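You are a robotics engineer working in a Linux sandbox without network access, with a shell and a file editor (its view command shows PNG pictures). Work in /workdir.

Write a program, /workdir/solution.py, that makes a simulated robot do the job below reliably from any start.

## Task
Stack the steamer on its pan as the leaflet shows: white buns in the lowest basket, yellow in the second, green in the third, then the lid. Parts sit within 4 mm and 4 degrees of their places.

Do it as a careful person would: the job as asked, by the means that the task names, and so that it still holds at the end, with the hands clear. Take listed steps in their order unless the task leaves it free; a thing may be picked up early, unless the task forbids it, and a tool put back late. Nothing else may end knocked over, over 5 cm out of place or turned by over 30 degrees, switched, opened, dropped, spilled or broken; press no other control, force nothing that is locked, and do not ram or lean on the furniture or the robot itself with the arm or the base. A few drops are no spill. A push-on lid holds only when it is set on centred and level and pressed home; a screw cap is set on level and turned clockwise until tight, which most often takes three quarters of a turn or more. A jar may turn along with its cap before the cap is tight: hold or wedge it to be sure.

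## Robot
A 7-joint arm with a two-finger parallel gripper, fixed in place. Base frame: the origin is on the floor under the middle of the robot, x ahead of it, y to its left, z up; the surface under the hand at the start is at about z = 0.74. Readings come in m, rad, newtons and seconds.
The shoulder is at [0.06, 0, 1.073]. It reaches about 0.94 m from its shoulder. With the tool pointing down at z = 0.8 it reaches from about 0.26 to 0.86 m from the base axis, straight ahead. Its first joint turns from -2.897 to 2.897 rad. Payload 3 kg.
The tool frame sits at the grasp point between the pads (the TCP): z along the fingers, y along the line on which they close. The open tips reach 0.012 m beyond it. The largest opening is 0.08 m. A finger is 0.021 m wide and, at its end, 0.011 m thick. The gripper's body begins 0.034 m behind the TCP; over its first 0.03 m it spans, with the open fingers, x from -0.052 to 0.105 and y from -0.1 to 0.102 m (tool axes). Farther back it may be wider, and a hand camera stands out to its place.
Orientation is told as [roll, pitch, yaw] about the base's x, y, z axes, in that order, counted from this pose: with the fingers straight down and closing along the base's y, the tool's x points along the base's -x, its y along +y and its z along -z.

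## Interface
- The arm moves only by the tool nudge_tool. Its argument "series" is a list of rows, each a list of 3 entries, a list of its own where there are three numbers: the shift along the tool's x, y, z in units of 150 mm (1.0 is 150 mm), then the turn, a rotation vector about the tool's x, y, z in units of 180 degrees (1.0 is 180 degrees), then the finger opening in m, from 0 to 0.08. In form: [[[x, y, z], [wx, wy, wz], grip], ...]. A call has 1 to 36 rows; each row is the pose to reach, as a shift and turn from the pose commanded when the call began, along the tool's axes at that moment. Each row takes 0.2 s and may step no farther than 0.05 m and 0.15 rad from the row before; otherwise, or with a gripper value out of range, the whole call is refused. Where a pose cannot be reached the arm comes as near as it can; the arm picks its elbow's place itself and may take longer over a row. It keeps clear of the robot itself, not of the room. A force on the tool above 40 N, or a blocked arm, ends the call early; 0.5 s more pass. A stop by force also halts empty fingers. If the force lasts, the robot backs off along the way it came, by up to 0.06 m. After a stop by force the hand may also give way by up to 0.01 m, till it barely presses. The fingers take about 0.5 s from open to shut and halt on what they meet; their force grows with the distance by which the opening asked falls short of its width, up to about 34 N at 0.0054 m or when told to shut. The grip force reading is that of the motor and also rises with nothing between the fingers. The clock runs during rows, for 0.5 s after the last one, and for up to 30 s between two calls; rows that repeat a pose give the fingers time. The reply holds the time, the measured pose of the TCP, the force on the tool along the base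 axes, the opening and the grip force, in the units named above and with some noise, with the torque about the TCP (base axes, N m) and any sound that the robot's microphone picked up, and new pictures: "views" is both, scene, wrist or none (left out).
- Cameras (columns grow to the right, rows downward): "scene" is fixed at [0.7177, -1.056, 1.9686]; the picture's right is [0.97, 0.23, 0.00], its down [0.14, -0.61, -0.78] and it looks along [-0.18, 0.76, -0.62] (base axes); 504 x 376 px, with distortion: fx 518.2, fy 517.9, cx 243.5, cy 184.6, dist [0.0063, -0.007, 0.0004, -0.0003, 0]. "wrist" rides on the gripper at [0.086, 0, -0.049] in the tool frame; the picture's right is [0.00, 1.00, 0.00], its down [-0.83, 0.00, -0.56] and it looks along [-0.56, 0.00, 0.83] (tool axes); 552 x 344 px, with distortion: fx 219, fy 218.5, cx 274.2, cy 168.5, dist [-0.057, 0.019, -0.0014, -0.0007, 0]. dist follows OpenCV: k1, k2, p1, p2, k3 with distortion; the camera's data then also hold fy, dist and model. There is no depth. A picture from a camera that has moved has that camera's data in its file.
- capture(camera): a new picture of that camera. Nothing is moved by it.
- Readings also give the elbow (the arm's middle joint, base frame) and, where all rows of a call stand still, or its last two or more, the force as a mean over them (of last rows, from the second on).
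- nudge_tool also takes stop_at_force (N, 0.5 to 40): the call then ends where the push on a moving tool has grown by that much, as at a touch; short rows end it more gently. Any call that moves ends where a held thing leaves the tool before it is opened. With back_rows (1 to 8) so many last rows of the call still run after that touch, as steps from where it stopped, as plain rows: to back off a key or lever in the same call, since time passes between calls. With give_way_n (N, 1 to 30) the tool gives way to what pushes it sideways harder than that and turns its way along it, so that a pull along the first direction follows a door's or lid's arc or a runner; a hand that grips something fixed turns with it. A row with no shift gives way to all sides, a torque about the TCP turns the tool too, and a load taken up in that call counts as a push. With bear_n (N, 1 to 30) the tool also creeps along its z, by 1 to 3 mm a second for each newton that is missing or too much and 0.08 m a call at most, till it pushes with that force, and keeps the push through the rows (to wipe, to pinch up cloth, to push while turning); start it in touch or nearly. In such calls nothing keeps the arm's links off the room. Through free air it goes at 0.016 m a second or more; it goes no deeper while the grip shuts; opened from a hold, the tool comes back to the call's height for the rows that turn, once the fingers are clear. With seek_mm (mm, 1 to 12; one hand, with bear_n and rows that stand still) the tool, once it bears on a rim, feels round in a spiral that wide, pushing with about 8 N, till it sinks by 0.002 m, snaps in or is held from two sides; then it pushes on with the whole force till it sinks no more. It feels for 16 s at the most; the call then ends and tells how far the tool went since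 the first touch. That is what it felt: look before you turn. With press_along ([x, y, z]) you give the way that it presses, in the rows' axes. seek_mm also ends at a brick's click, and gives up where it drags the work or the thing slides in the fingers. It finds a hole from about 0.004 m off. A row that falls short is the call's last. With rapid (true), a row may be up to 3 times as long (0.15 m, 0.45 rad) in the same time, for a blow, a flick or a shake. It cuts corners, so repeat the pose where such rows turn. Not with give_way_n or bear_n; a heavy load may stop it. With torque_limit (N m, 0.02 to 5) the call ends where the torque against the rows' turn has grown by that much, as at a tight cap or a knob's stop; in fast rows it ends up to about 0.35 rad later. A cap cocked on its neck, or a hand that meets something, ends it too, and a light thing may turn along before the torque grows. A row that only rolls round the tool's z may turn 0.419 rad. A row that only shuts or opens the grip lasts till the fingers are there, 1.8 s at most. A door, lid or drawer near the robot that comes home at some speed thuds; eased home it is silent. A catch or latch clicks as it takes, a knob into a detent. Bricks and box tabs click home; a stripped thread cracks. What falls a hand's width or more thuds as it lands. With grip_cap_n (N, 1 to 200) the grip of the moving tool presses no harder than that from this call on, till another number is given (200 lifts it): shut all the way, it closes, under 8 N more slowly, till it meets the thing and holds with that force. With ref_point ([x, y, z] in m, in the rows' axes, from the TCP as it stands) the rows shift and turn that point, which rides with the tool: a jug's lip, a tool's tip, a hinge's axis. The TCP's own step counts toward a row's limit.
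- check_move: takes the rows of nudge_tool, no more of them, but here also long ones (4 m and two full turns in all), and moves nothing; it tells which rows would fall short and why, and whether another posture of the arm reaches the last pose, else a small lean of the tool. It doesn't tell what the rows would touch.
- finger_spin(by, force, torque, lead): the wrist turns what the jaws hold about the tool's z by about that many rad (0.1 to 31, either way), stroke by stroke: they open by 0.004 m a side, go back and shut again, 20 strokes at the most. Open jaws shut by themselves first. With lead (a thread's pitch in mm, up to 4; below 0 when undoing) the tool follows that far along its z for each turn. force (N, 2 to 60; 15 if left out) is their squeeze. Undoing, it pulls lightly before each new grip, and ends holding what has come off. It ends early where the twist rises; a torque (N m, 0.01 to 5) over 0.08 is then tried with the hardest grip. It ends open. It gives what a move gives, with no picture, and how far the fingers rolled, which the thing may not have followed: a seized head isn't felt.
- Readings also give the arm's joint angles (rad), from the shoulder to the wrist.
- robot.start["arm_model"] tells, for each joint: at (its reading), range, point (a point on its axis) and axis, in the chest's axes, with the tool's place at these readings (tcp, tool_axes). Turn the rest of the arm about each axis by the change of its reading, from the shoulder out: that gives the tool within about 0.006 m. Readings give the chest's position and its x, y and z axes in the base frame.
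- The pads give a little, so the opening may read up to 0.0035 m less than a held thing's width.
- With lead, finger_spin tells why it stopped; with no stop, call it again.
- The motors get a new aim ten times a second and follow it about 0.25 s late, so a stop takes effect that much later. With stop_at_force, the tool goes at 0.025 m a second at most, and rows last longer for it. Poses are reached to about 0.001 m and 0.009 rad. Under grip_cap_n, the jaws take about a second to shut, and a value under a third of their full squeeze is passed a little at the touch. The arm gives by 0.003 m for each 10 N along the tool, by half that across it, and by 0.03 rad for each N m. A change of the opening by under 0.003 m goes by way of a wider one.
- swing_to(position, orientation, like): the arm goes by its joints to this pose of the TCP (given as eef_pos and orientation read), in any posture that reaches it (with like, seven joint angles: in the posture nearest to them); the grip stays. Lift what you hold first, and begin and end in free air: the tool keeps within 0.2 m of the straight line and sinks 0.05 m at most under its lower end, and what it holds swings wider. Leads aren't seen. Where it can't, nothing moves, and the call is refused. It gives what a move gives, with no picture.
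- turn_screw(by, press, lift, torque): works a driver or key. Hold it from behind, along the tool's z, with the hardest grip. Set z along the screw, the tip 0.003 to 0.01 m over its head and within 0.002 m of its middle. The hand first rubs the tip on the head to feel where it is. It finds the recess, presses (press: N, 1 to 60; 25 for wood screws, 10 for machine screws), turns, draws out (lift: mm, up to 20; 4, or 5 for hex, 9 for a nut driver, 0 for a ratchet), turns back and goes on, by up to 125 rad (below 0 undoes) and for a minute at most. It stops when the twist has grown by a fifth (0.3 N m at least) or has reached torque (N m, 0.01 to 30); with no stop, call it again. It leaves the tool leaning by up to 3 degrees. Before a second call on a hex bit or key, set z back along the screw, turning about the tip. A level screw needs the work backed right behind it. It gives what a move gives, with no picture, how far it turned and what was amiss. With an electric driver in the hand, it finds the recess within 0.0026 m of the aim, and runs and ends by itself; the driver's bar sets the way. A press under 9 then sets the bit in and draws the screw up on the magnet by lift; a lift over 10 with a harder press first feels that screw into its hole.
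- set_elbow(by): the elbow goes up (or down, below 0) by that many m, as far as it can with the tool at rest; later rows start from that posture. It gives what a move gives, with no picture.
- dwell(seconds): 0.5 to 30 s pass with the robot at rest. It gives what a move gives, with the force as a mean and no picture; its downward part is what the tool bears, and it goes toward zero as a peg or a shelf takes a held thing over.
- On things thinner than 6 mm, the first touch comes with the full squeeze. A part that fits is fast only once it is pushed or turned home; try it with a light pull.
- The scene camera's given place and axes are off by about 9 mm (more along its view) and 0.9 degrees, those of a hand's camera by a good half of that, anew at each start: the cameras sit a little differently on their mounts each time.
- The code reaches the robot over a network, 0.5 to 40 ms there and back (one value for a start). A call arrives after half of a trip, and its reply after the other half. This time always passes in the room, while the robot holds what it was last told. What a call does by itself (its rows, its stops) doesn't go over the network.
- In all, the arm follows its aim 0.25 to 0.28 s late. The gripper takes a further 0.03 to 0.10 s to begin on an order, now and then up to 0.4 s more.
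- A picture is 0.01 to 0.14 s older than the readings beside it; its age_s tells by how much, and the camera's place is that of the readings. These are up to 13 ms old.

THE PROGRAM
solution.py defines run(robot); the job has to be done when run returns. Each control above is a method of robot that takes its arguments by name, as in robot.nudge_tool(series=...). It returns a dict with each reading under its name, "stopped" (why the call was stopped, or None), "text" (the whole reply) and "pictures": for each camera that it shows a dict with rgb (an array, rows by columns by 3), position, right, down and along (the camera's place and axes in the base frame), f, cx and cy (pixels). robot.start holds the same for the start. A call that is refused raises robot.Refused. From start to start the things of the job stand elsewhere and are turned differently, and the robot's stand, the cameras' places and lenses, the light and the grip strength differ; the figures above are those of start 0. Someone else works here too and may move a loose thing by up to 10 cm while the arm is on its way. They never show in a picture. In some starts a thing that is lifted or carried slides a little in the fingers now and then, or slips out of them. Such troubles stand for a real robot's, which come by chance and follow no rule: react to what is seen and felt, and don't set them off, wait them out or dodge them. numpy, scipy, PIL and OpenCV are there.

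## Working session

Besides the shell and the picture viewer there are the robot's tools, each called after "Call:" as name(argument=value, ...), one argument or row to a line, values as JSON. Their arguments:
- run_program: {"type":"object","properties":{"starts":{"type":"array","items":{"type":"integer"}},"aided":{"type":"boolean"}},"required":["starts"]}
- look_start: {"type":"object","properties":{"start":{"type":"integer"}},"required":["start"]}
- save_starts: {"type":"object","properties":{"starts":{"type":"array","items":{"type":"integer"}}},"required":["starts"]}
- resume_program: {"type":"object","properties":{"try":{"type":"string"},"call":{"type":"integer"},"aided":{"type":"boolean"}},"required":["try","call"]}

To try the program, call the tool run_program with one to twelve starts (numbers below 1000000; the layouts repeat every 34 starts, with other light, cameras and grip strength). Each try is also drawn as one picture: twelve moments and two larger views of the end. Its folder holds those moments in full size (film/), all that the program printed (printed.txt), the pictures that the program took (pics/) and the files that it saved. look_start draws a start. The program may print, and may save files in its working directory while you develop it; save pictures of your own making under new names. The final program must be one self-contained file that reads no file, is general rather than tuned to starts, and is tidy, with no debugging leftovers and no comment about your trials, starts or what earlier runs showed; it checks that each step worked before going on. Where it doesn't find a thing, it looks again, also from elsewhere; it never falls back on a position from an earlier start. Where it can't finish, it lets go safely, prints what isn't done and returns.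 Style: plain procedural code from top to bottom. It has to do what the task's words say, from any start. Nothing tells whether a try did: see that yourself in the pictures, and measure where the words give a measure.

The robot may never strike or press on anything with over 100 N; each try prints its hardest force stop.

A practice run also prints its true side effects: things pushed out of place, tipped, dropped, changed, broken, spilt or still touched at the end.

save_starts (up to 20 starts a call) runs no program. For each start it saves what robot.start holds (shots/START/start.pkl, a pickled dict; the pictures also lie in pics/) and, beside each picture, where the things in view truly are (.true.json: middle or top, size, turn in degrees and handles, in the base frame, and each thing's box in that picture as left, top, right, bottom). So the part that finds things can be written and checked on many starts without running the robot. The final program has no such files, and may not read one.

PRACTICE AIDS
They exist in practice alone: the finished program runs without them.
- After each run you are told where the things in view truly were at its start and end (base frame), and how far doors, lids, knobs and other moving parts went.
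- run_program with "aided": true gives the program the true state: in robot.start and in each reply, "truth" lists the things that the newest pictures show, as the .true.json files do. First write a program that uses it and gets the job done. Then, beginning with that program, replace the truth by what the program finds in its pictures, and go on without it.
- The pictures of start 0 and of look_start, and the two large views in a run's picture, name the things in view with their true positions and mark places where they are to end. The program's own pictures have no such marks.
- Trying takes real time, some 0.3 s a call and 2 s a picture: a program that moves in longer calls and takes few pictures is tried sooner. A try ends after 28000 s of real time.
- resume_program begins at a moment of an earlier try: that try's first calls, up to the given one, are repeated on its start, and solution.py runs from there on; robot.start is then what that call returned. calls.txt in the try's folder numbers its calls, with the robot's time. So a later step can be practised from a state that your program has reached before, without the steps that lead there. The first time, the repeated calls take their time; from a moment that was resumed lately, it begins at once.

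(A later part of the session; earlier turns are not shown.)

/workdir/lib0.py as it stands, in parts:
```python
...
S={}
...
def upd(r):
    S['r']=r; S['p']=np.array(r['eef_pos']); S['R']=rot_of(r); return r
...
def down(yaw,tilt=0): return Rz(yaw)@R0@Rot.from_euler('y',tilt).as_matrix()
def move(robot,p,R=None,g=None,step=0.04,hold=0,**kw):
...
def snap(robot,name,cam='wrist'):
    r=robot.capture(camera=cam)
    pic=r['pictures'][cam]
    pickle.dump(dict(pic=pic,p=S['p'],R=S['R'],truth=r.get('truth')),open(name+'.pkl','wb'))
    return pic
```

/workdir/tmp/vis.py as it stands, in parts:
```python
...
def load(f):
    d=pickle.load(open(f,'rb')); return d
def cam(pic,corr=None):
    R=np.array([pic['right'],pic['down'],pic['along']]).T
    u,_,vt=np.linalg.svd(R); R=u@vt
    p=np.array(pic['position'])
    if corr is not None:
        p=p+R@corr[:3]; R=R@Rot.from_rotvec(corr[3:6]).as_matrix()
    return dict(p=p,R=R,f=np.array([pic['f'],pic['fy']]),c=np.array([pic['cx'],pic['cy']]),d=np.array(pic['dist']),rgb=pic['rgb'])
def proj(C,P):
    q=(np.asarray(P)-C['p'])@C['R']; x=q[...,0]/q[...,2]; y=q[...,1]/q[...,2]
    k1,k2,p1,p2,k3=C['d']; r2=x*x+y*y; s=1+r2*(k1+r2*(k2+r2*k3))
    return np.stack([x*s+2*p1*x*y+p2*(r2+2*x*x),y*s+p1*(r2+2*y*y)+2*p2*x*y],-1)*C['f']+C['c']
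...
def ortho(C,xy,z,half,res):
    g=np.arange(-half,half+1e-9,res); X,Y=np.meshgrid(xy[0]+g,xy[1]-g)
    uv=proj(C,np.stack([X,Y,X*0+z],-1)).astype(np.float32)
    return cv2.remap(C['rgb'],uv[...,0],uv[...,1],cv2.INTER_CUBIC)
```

View /workdir/tmp/a.png

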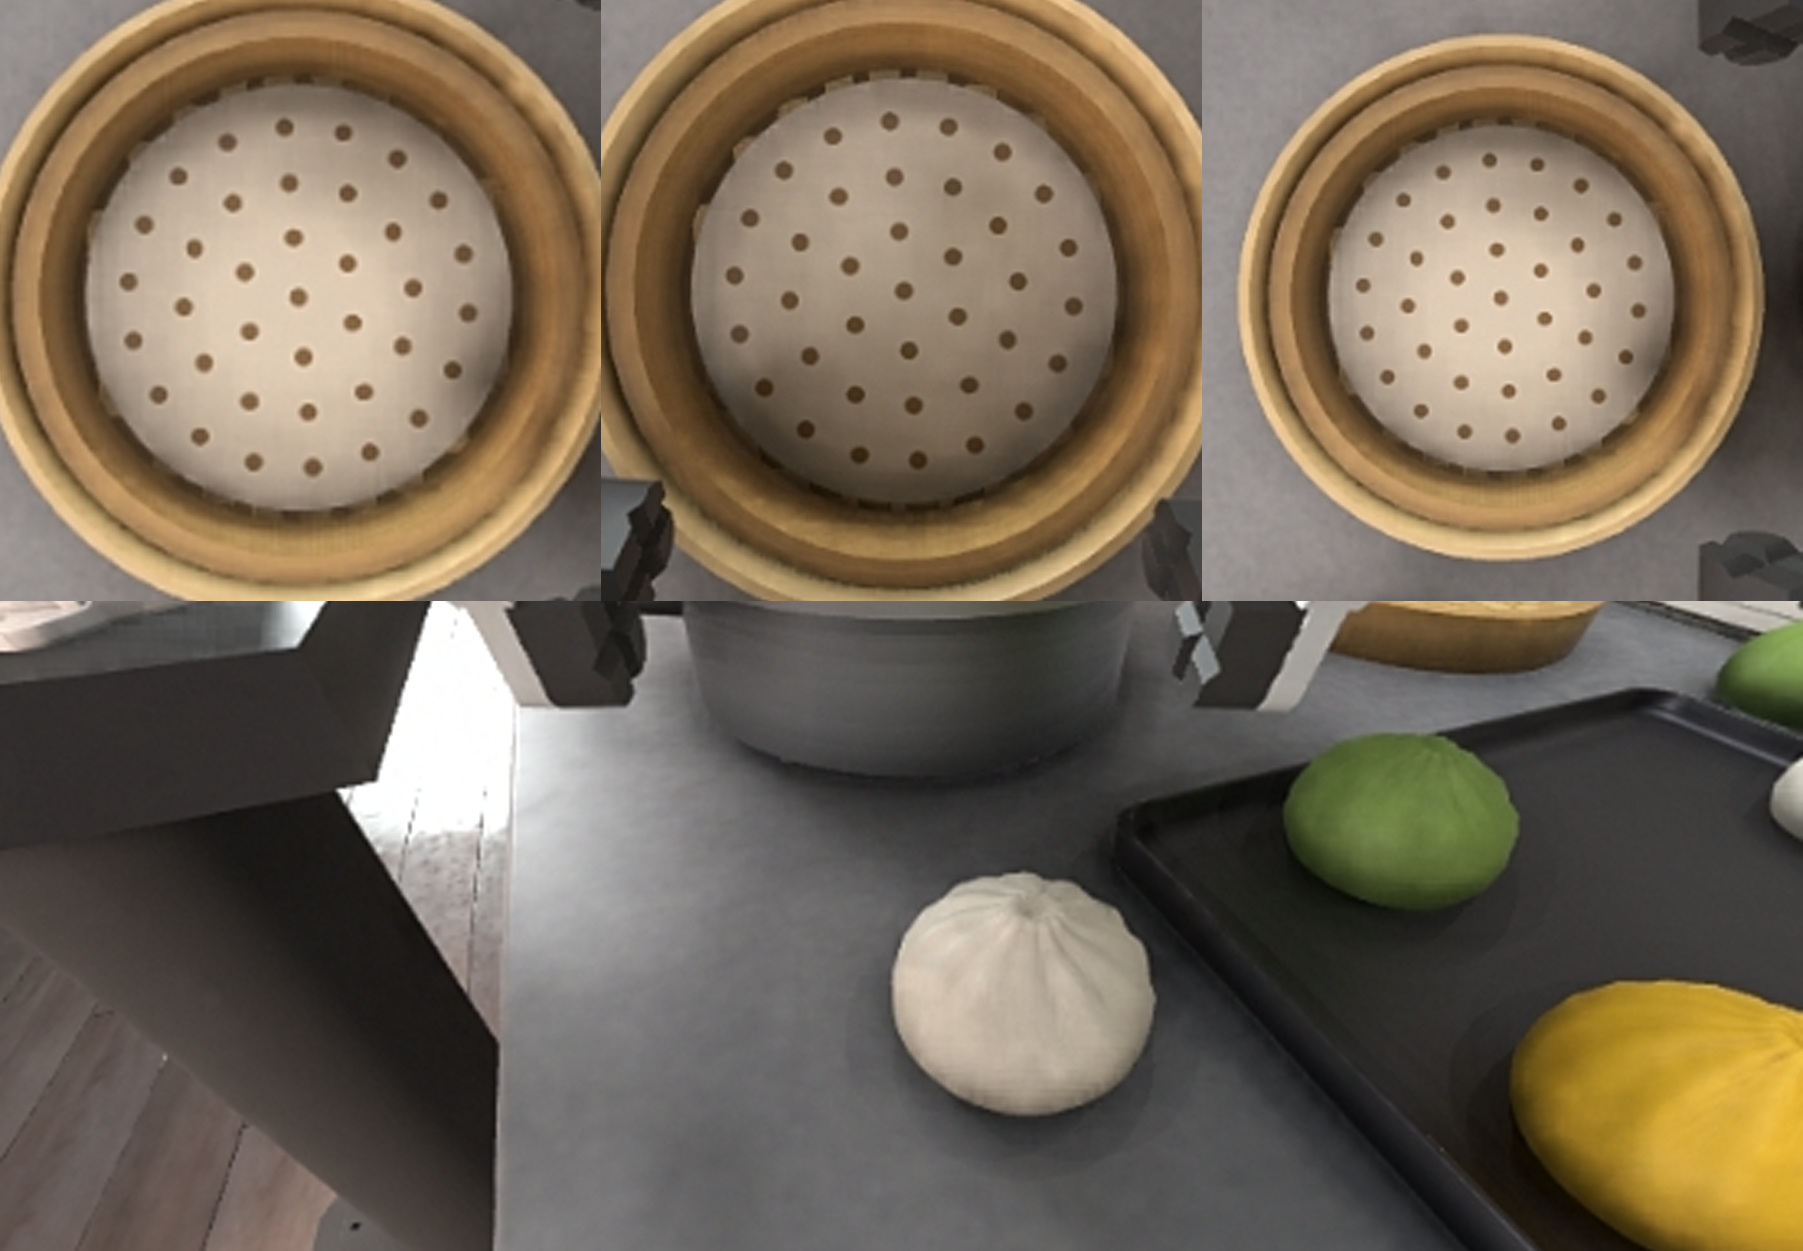

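```bash
cd /workdir; cat > tmp/cal.py <<'E'
import sys; sys.path.insert(0,'tmp')
from vis import *
from scipy.optimize import least_squares
from scipy import ndimage as ndi
def pattern(r=(0.018,0.0345,0.051)):
    P=[[0,0]]
    for k,rr in enumerate(r):
        n=6*(k+1); P+=[[rr*np.cos(2*np.pi*i/n),rr*np.sin(2*np.pi*i/n)] for i in range(n)]
    return np.array(P)
def dots(C,xy,z):
    res=0.0004;half=0.07
    im=ortho(C,xy,z,half,res).astype(np.float32)
    g=np.log(im[...,2]+im[...,1]+10)
    d=cv2.GaussianBlur(g,(0,0),8)-cv2.GaussianBlur(g,(0,0),3.5)
    pk=np.argwhere((d==ndi.maximum_filter(d,15))&(d>0.1))
    out=[]
    for y,x in pk:
        if min(x,y)<16 or max(x,y)>len(d)-17: continue
        a=np.linspace(0,6.28,16); ring=ndi.map_coordinates(g,[y+13*np.sin(a),x+13*np.cos(a)],order=1)
        if ring.min()-g[y,x]<0.25: continue
        dx=(d[y,x-1]-d[y,x+1])/2/(d[y,x-1]+d[y,x+1]-2*d[y,x]); dy=(d[y-1,x]-d[y+1,x])/2/(d[y-1,x]+d[y+1,x]-2*d[y,x])
        out.append([xy[0]-half+(x+dx)*res,xy[1]+half-(y+dy)*res,z])
    return np.array(out)
if __name__=='__main__':
    pics=[load(f'runs/006_start1/c{k}.pkl')['pic'] for k in range(12)]
    xy=np.array([0.425,-0.037]); yaw=np.radians(-85)
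    def W(x):
        P=pattern(x[10:13]); c,s=np.cos(x[9]),np.sin(x[9])
        return np.c_[P@np.array([[c,s],[-s,c]]),np.zeros(37)]+x[6:9]
    x=np.r_[np.zeros(6),xy,0.748,yaw,0.018,0.0345,0.051]
    for it in range(3):
        obs=[]
        for p in pics:
            C=cam(p,x[:6]); D=dots(C,x[6:8],x[8]); M=W(x)
            dd=np.linalg.norm(D[:,None]-M,axis=2); j=dd.argmin(1); ok=dd.min(1)<(0.007 if it==0 else 0.002)
            obs.append((j[ok],proj(C,D[ok])))
        f=lambda x: np.concatenate([(proj(cam(p,x[:6]),W(x)[j])-uv).ravel() for p,(j,uv) in zip(pics,obs)])
        s=least_squares(f,x,loss='soft_l1',f_scale=0.2); x=s.x
        print(np.round(x,5),np.degrees(x[9]),s.fun.std())
    for p,(j,uv) in zip(pics,obs):
        e=proj(cam(p,x[:6]),W(x)[j])-uv; print(len(j),e.mean(0).round(2),e.std(0).round(2),p['age_s'])
    np.save('tmp/corr1.npy',x)
E
python3 tmp/cal.py
```

```text
[-8.00000e-05  8.20000e-04 -6.39000e-03 -3.09000e-03  2.00000e-03
 -1.18100e-02  4.25930e-01 -3.56800e-02  7.50430e-01 -1.47614e+00
  1.82200e-02  3.50800e-02  5.20400e-02] -84.57642298026595 0.27026995014257704
[-8.00000e-05  8.20000e-04 -6.33000e-03 -3.10000e-03  2.01000e-03
 -1.17500e-02  4.25930e-01 -3.56800e-02  7.50440e-01 -1.47621e+00
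  1.82200e-02  3.50700e-02  5.20200e-02] -84.5808414957969 0.14005809798741356
[-8.00000e-05  8.20000e-04 -6.33000e-03 -3.09000e-03  2.00000e-03
 -1.17400e-02  4.25930e-01 -3.56800e-02  7.50440e-01 -1.47623e+00
  1.82200e-02  3.50700e-02  5.20200e-02] -84.58158037066967 0.1399815285854345
37 [ 0.07 -0.06] [0.07 0.05] 0.102
37 [-0.04  0.02] [0.05 0.05] 0.092
37 [-0.01  0.05] [0.07 0.08] 0.073
37 [0.2 0.1] [0.07 0.08] 0.087
37 [-0.2  -0.19] [0.08 0.09] 0.082
37 [-0.14  0.06] [0.06 0.08] 0.073
37 [0.15 0.06] [0.07 0.07] 0.087
32 [0.   0.01] [0.21 0.19] 0.078
33 [-0.04 -0.05] [0.1  0.11] 0.099
37 [-0.03 -0.24] [0.07 0.07] 0.08
37 [0.1  0.08] [0.07 0.09] 0.071
37 [-0.04  0.04] [0.06 0.08] 0.095
```

```bash
cd /workdir; cat > tmp/prof.py <<'E'
import sys; sys.path.insert(0,'tmp')
from vis import *
from scipy import ndimage as ndi
x=np.load('tmp/corr1.npy')
pics=[load(f'runs/006_start1/c{k}.pkl')['pic'] for k in range(12)]+[load(f'runs/005_start1/{n}{k}.pkl')['pic'] for n in ('pan','b1','lid','bun') for k in (0,1)]
def acc(xy,rs,zs,pics):
    A=np.zeros((len(zs),len(rs))); N=A*0+1e-9
    a=np.linspace(0,2*np.pi,120,endpoint=False)
    for p in pics:
        C=cam(p,x[:6]); g=np.log(C['rgb'].astype(np.float32)+15)
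        gx=cv2.Sobel(g,cv2.CV_32F,1,0,ksize=1);gy=cv2.Sobel(g,cv2.CV_32F,0,1,ksize=1)
        for i,z in enumerate(zs):
            P=np.stack([xy[0]+rs[:,None]*np.cos(a),xy[1]+rs[:,None]*np.sin(a),np.full((len(rs),len(a)),z)],-1)
            uv=proj(C,P); t=np.roll(uv,-1,1)-np.roll(uv,1,1); t/=np.linalg.norm(t,axis=-1,keepdims=True)
            u=uv.astype(np.float32)
            G=cv2.remap(gx,u[...,0],u[...,1],1)*t[...,1:2]-cv2.remap(gy,u[...,0],u[...,1],1)*t[...,0:1]
            ok=(uv[...,0]>0)&(uv[...,0]<551)&(uv[...,1]>0)&(uv[...,1]<343)&((P-C['p'])@C['R'][:,2]>0.05)
            A[i]+=(np.minimum(np.linalg.norm(G,axis=-1),0.5)*ok).sum(1); N[i]+=ok.sum(1)
    return A/N
out=[]
for name,xy in [('basket',x[6:8]),('pan',(0.380,-0.2437)),('lid',(0.612,-0.2417))]:
    rs=np.arange(0.0 if name=='lid' else 0.0,0.09,0.00025)+0.0001; zs=np.arange(0.815,0.736,-0.00025)
    A=acc(xy,rs,zs,pics)
    pk=np.argwhere((A==ndi.maximum_filter(A,7)))
    pk=sorted(pk,key=lambda p:-A[p[0],p[1]])[:10]
    print(name,[(round(rs[j],4).item(),round(zs[i]-0.74,4).item(),round(A[i,j],2).item()) for i,j in pk])
    im=cv2.applyColorMap((A/A.max()*255).astype(np.uint8),cv2.COLORMAP_INFERNO)
    out.append(cv2.resize(im if name=='lid' else im[:,200:],None,fx=2.4,fy=2.4))
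cv2.imwrite('tmp/a.png',np.hstack(out))
E
python3 tmp/prof.py
```

```text
basket [(0.0016, 0.0103, 0.48), (0.0814, 0.0523, 0.44), (0.0764, 0.046, 0.42), (0.0644, 0.0125, 0.42), (0.0648, 0.0103, 0.42), (0.0781, 0.0525, 0.34), (0.0816, 0.0343, 0.34), (0.0746, 0.0448, 0.33), (0.0756, 0.043, 0.33), (0.0679, 0.044, 0.32)]
pan [(0.0796, 0.0675, 0.31), (0.0771, 0.0698, 0.31), (0.0766, 0.0623, 0.3), (0.0738, 0.0668, 0.28), (0.0806, 0.07, 0.27), (0.0834, 0.0545, 0.26), (0.0716, 0.003, 0.25), (0.0808, 0.051, 0.25), (0.0706, 0.0605, 0.24), (0.0711, 0.0595, 0.24)]
lid [(0.0751, 0.0218, 0.29), (0.0771, 0.015, 0.24), (0.0776, 0.0133, 0.23), (0.0766, 0.0173, 0.23), (0.0706, 0.017, 0.22), (0.0794, 0.0073, 0.22), (0.0791, 0.0093, 0.22), (0.0664, 0.023, 0.21), (0.0728, -0.0005, 0.21), (0.0746, 0.0025, 0.2)]
```

View /workdir/tmp/a.png

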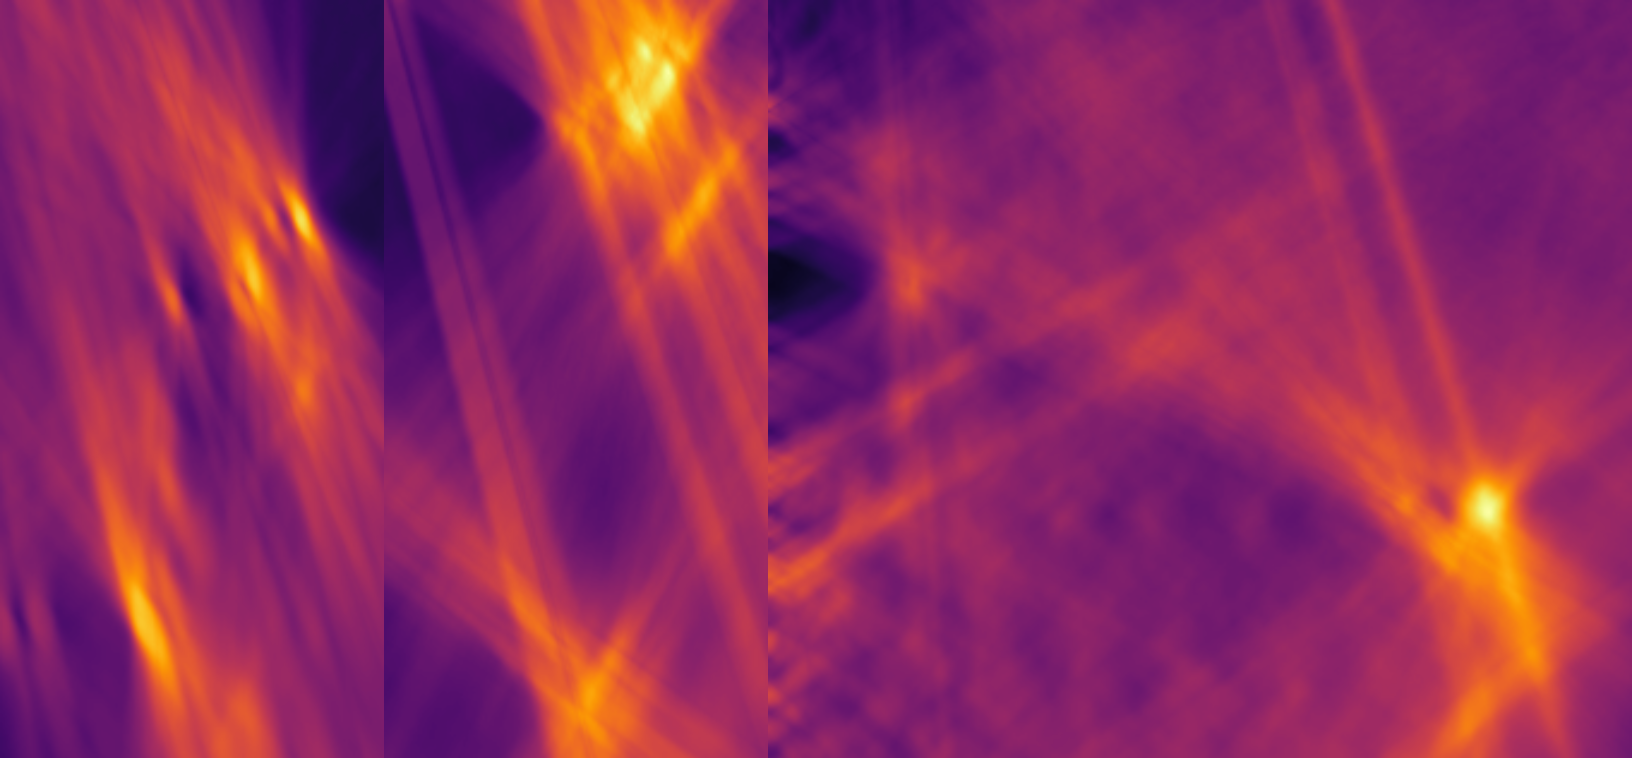

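```bash
cd /workdir; cat > tmp/leaf.py <<'E'
import sys; sys.path.insert(0,'tmp')
from vis import *
from scipy.optimize import minimize
x=np.load('tmp/corr1.npy')
Cs=[cam(load(f'runs/005_start1/l{k}.pkl')['pic'],x[:6]) for k in range(8)]
def rect(C,q,u0,u1,s0,s1,res):
    b=np.array([0.722+q[0],-0.238,0.74]); Rr=Rot.from_euler('z',q[1]).as_matrix()
    ex=Rr@[0,-1,0]; up=Rr@[np.sin(q[2]),0,np.cos(q[2])]
    U,Sg=np.meshgrid(np.arange(u0,u1,res),np.arange(s1,s0,-res))
    uv=proj(C,b+U[...,None]*ex+Sg[...,None]*up).astype(np.float32)
    ok=(uv[...,0]>2)&(uv[...,0]<549)&(uv[...,1]>2)&(uv[...,1]<228)
    return cv2.remap(C['rgb'],uv[...,0],uv[...,1],cv2.INTER_LANCZOS4).astype(np.float32),ok
def cost(q,bl):
    I=[rect(C,q,-0.2,0.2,0.01,0.28,0.0007) for C in Cs]; c=0
    G=[cv2.GaussianBlur(i[0].mean(2),(0,0),bl)-cv2.GaussianBlur(i[0].mean(2),(0,0),bl*4) for i in I]
    M=[cv2.erode(i[1].astype(np.uint8),np.ones((15,15)))>0 for i in I]
    for a in range(8):
        for b in range(a):
            m=M[a]&M[b]
            if m.sum()>1000: c+=(G[a]*G[b])[m].sum()
    return -c
q=np.array([0,0.017,0.52])
for bl in (4,1):
    q=minimize(cost,q,args=(bl,),method='Nelder-Mead',options=dict(initial_simplex=q+np.array([[0,0,0],[.002,0,0],[0,.01,0],[0,0,.02]])*bl/2,maxfev=90)).x; print(q)
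I=[rect(C,q,-0.21,0.21,0.0,0.29,0.0001) for C in Cs]
im=sum(i*m[...,None] for i,m in I)/(sum(m for i,m in I)[...,None]+1e-6)
im=im+1.0*(im-cv2.GaussianBlur(im,(0,0),7))
im=np.clip(im*1.2,0,255).astype(np.uint8)[:,:,::-1]
cv2.imwrite('tmp/leaf.png',im)
cv2.imwrite('tmp/a.png',cv2.resize(im,None,fx=0.25,fy=0.25,interpolation=cv2.INTER_AREA))
E
python3 tmp/leaf.py
```

```text
[-0.00093606  0.02008057  0.52711862]
[-0.00157348  0.01930441  0.52350395]
```

View /workdir/tmp/a.png

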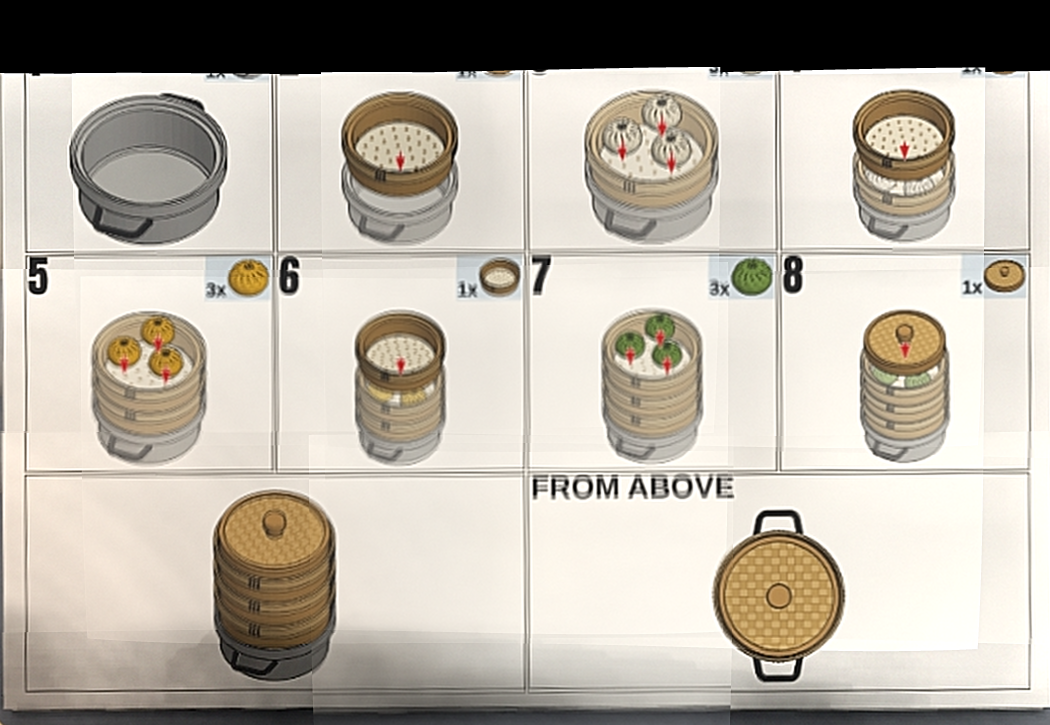

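```bash
cd /workdir; cat > tmp/leaf2.py <<'E'
exec(open('tmp/leaf.py').read().split('q=np.array([0,0.017')[0])
q=np.array([-0.00157348,0.01930441,0.52350395])
def pan(k,u,s): 
    im=rect(Cs[k],q,u-0.035,u+0.035,s-0.035,s+0.035,0.0001)[0][:700,:700]
    return np.clip(im*1.3,0,255).astype(np.uint8)[:,:,::-1]
ims=[pan(1,0.05,0.223),pan(2,0.151,0.223),pan(5,-0.15,0.135),pan(3,0.05,0.135)]
for i,m in enumerate(ims): cv2.imwrite(f'tmp/p{i}.png',m)
cv2.imwrite('tmp/a.png',np.vstack([np.hstack(ims[:2]),np.hstack(ims[2:])]))
for m in ims:
    m=m.astype(float); red=((m[...,2]-m[...,1])>60)&(m[...,1]<110)&(abs(m[...,1]-m[...,0])<30)
    n,l,st,c=cv2.connectedComponentsWithStats(red.astype(np.uint8))
    print([(c[i].round(1).tolist(),st[i].tolist()) for i in range(1,n) if st[i,4]>100])
E
python3 tmp/leaf2.py
```

```text
[([398.1, 192.2], [384, 173, 30, 44, 825]), ([239.1, 288.2], [223, 269, 33, 46, 892]), ([435.6, 334.3], [420, 298, 32, 66, 936])]
[([357.6, 281.9], [341, 256, 34, 57, 1000])]
[([379.0, 171.8], [363, 149, 32, 49, 1013]), ([243.7, 253.6], [228, 232, 30, 49, 847]), ([410.7, 294.6], [394, 272, 34, 50, 914])]
[([387.7, 160.2], [372, 142, 32, 43, 889]), ([267.9, 231.4], [252, 211, 33, 48, 982]), ([415.4, 268.9], [399, 244, 32, 53, 932])]
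```

View /workdir/tmp/a.png

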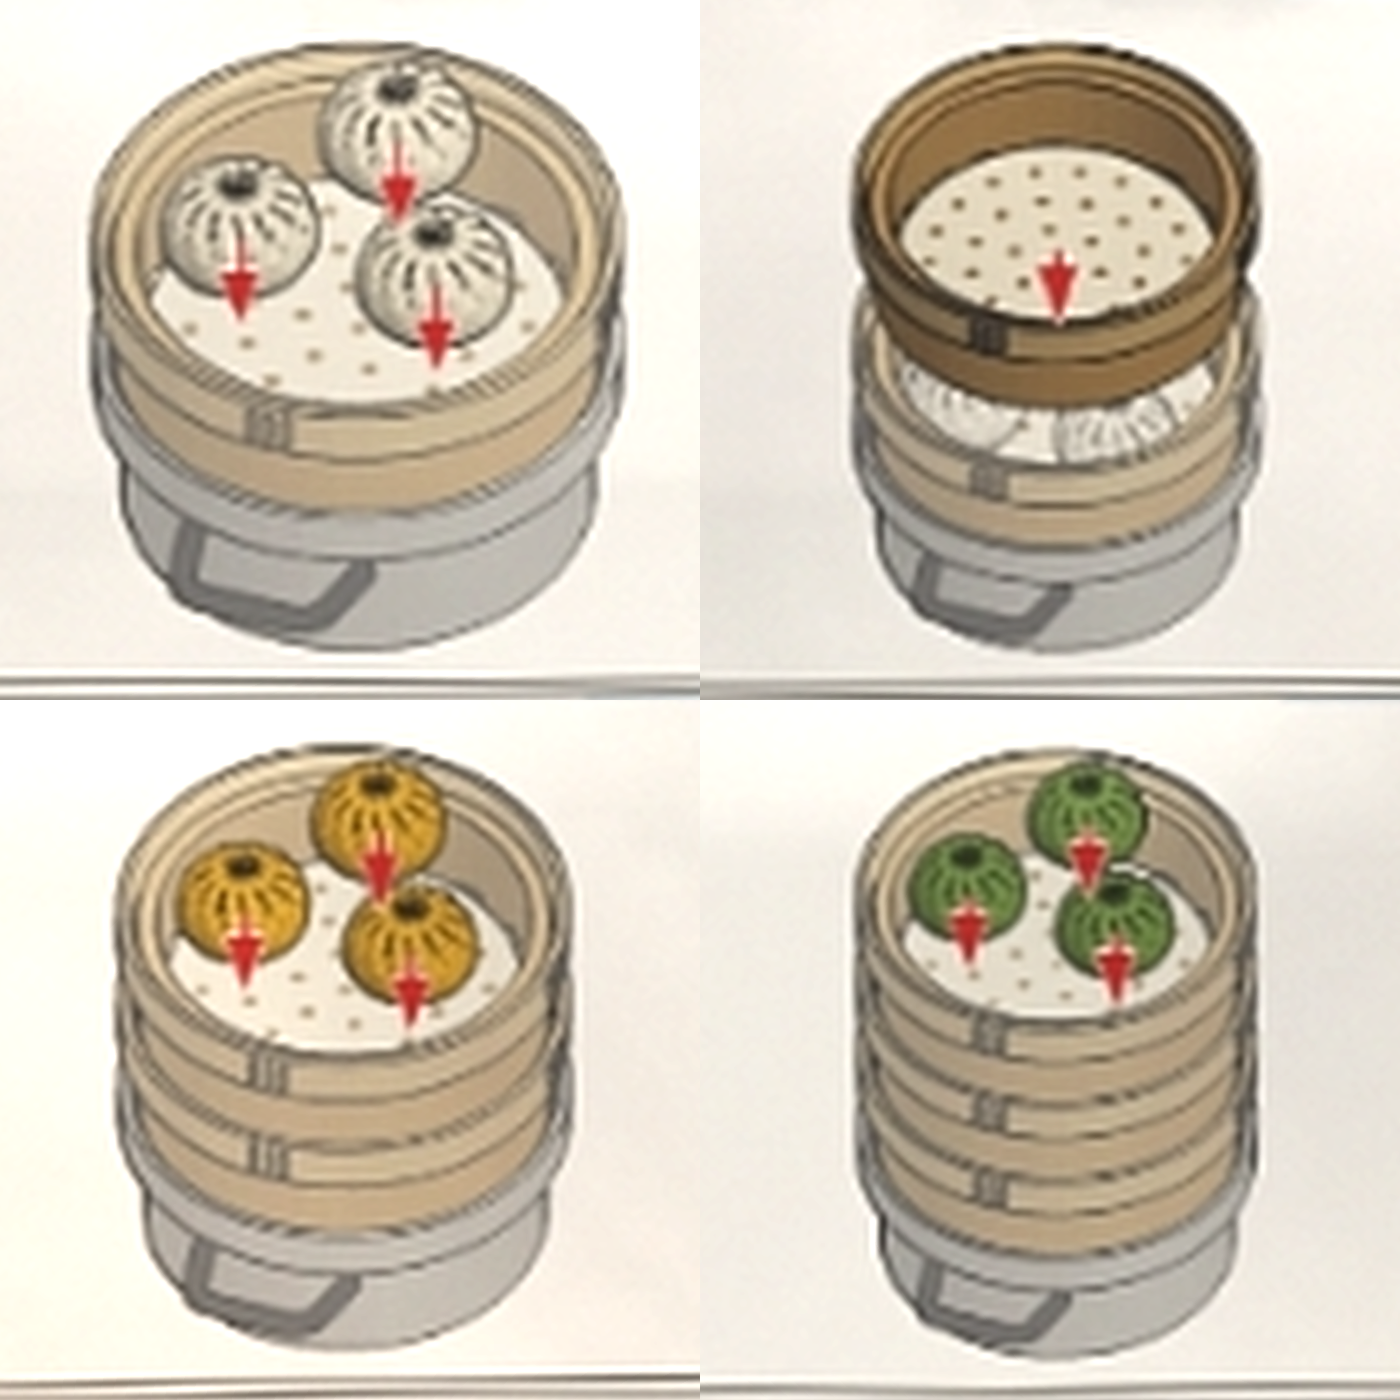

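```bash
cd /workdir
cat lib0.py > solution.py; cat >> solution.py <<'E'
def run(robot):
    upd(robot.start); S['g']=0.08
    a0=np.arctan2(S['p'][1],S['p'][0]-0.06)
    def pose(a): 
        R=down(a,0.35); return np.array([0.06+0.49*np.cos(a),0.49*np.sin(a),1.17]),R
    move(robot,*pose(a0),hold=1)
    k=0; last=a0
    for da in [0,-35,-70,35,70]:
        a=a0+np.radians(da)
        if not -1.75<a<2.3: continue
        n=int(abs(a-last)/0.62)+1
        for b in np.linspace(last,a,n+1)[1:]: r=move(robot,*pose(b),hold=2)
        last=a
        snap(robot,f'v{k}'); k+=1
E
```

```text
(no output)
```

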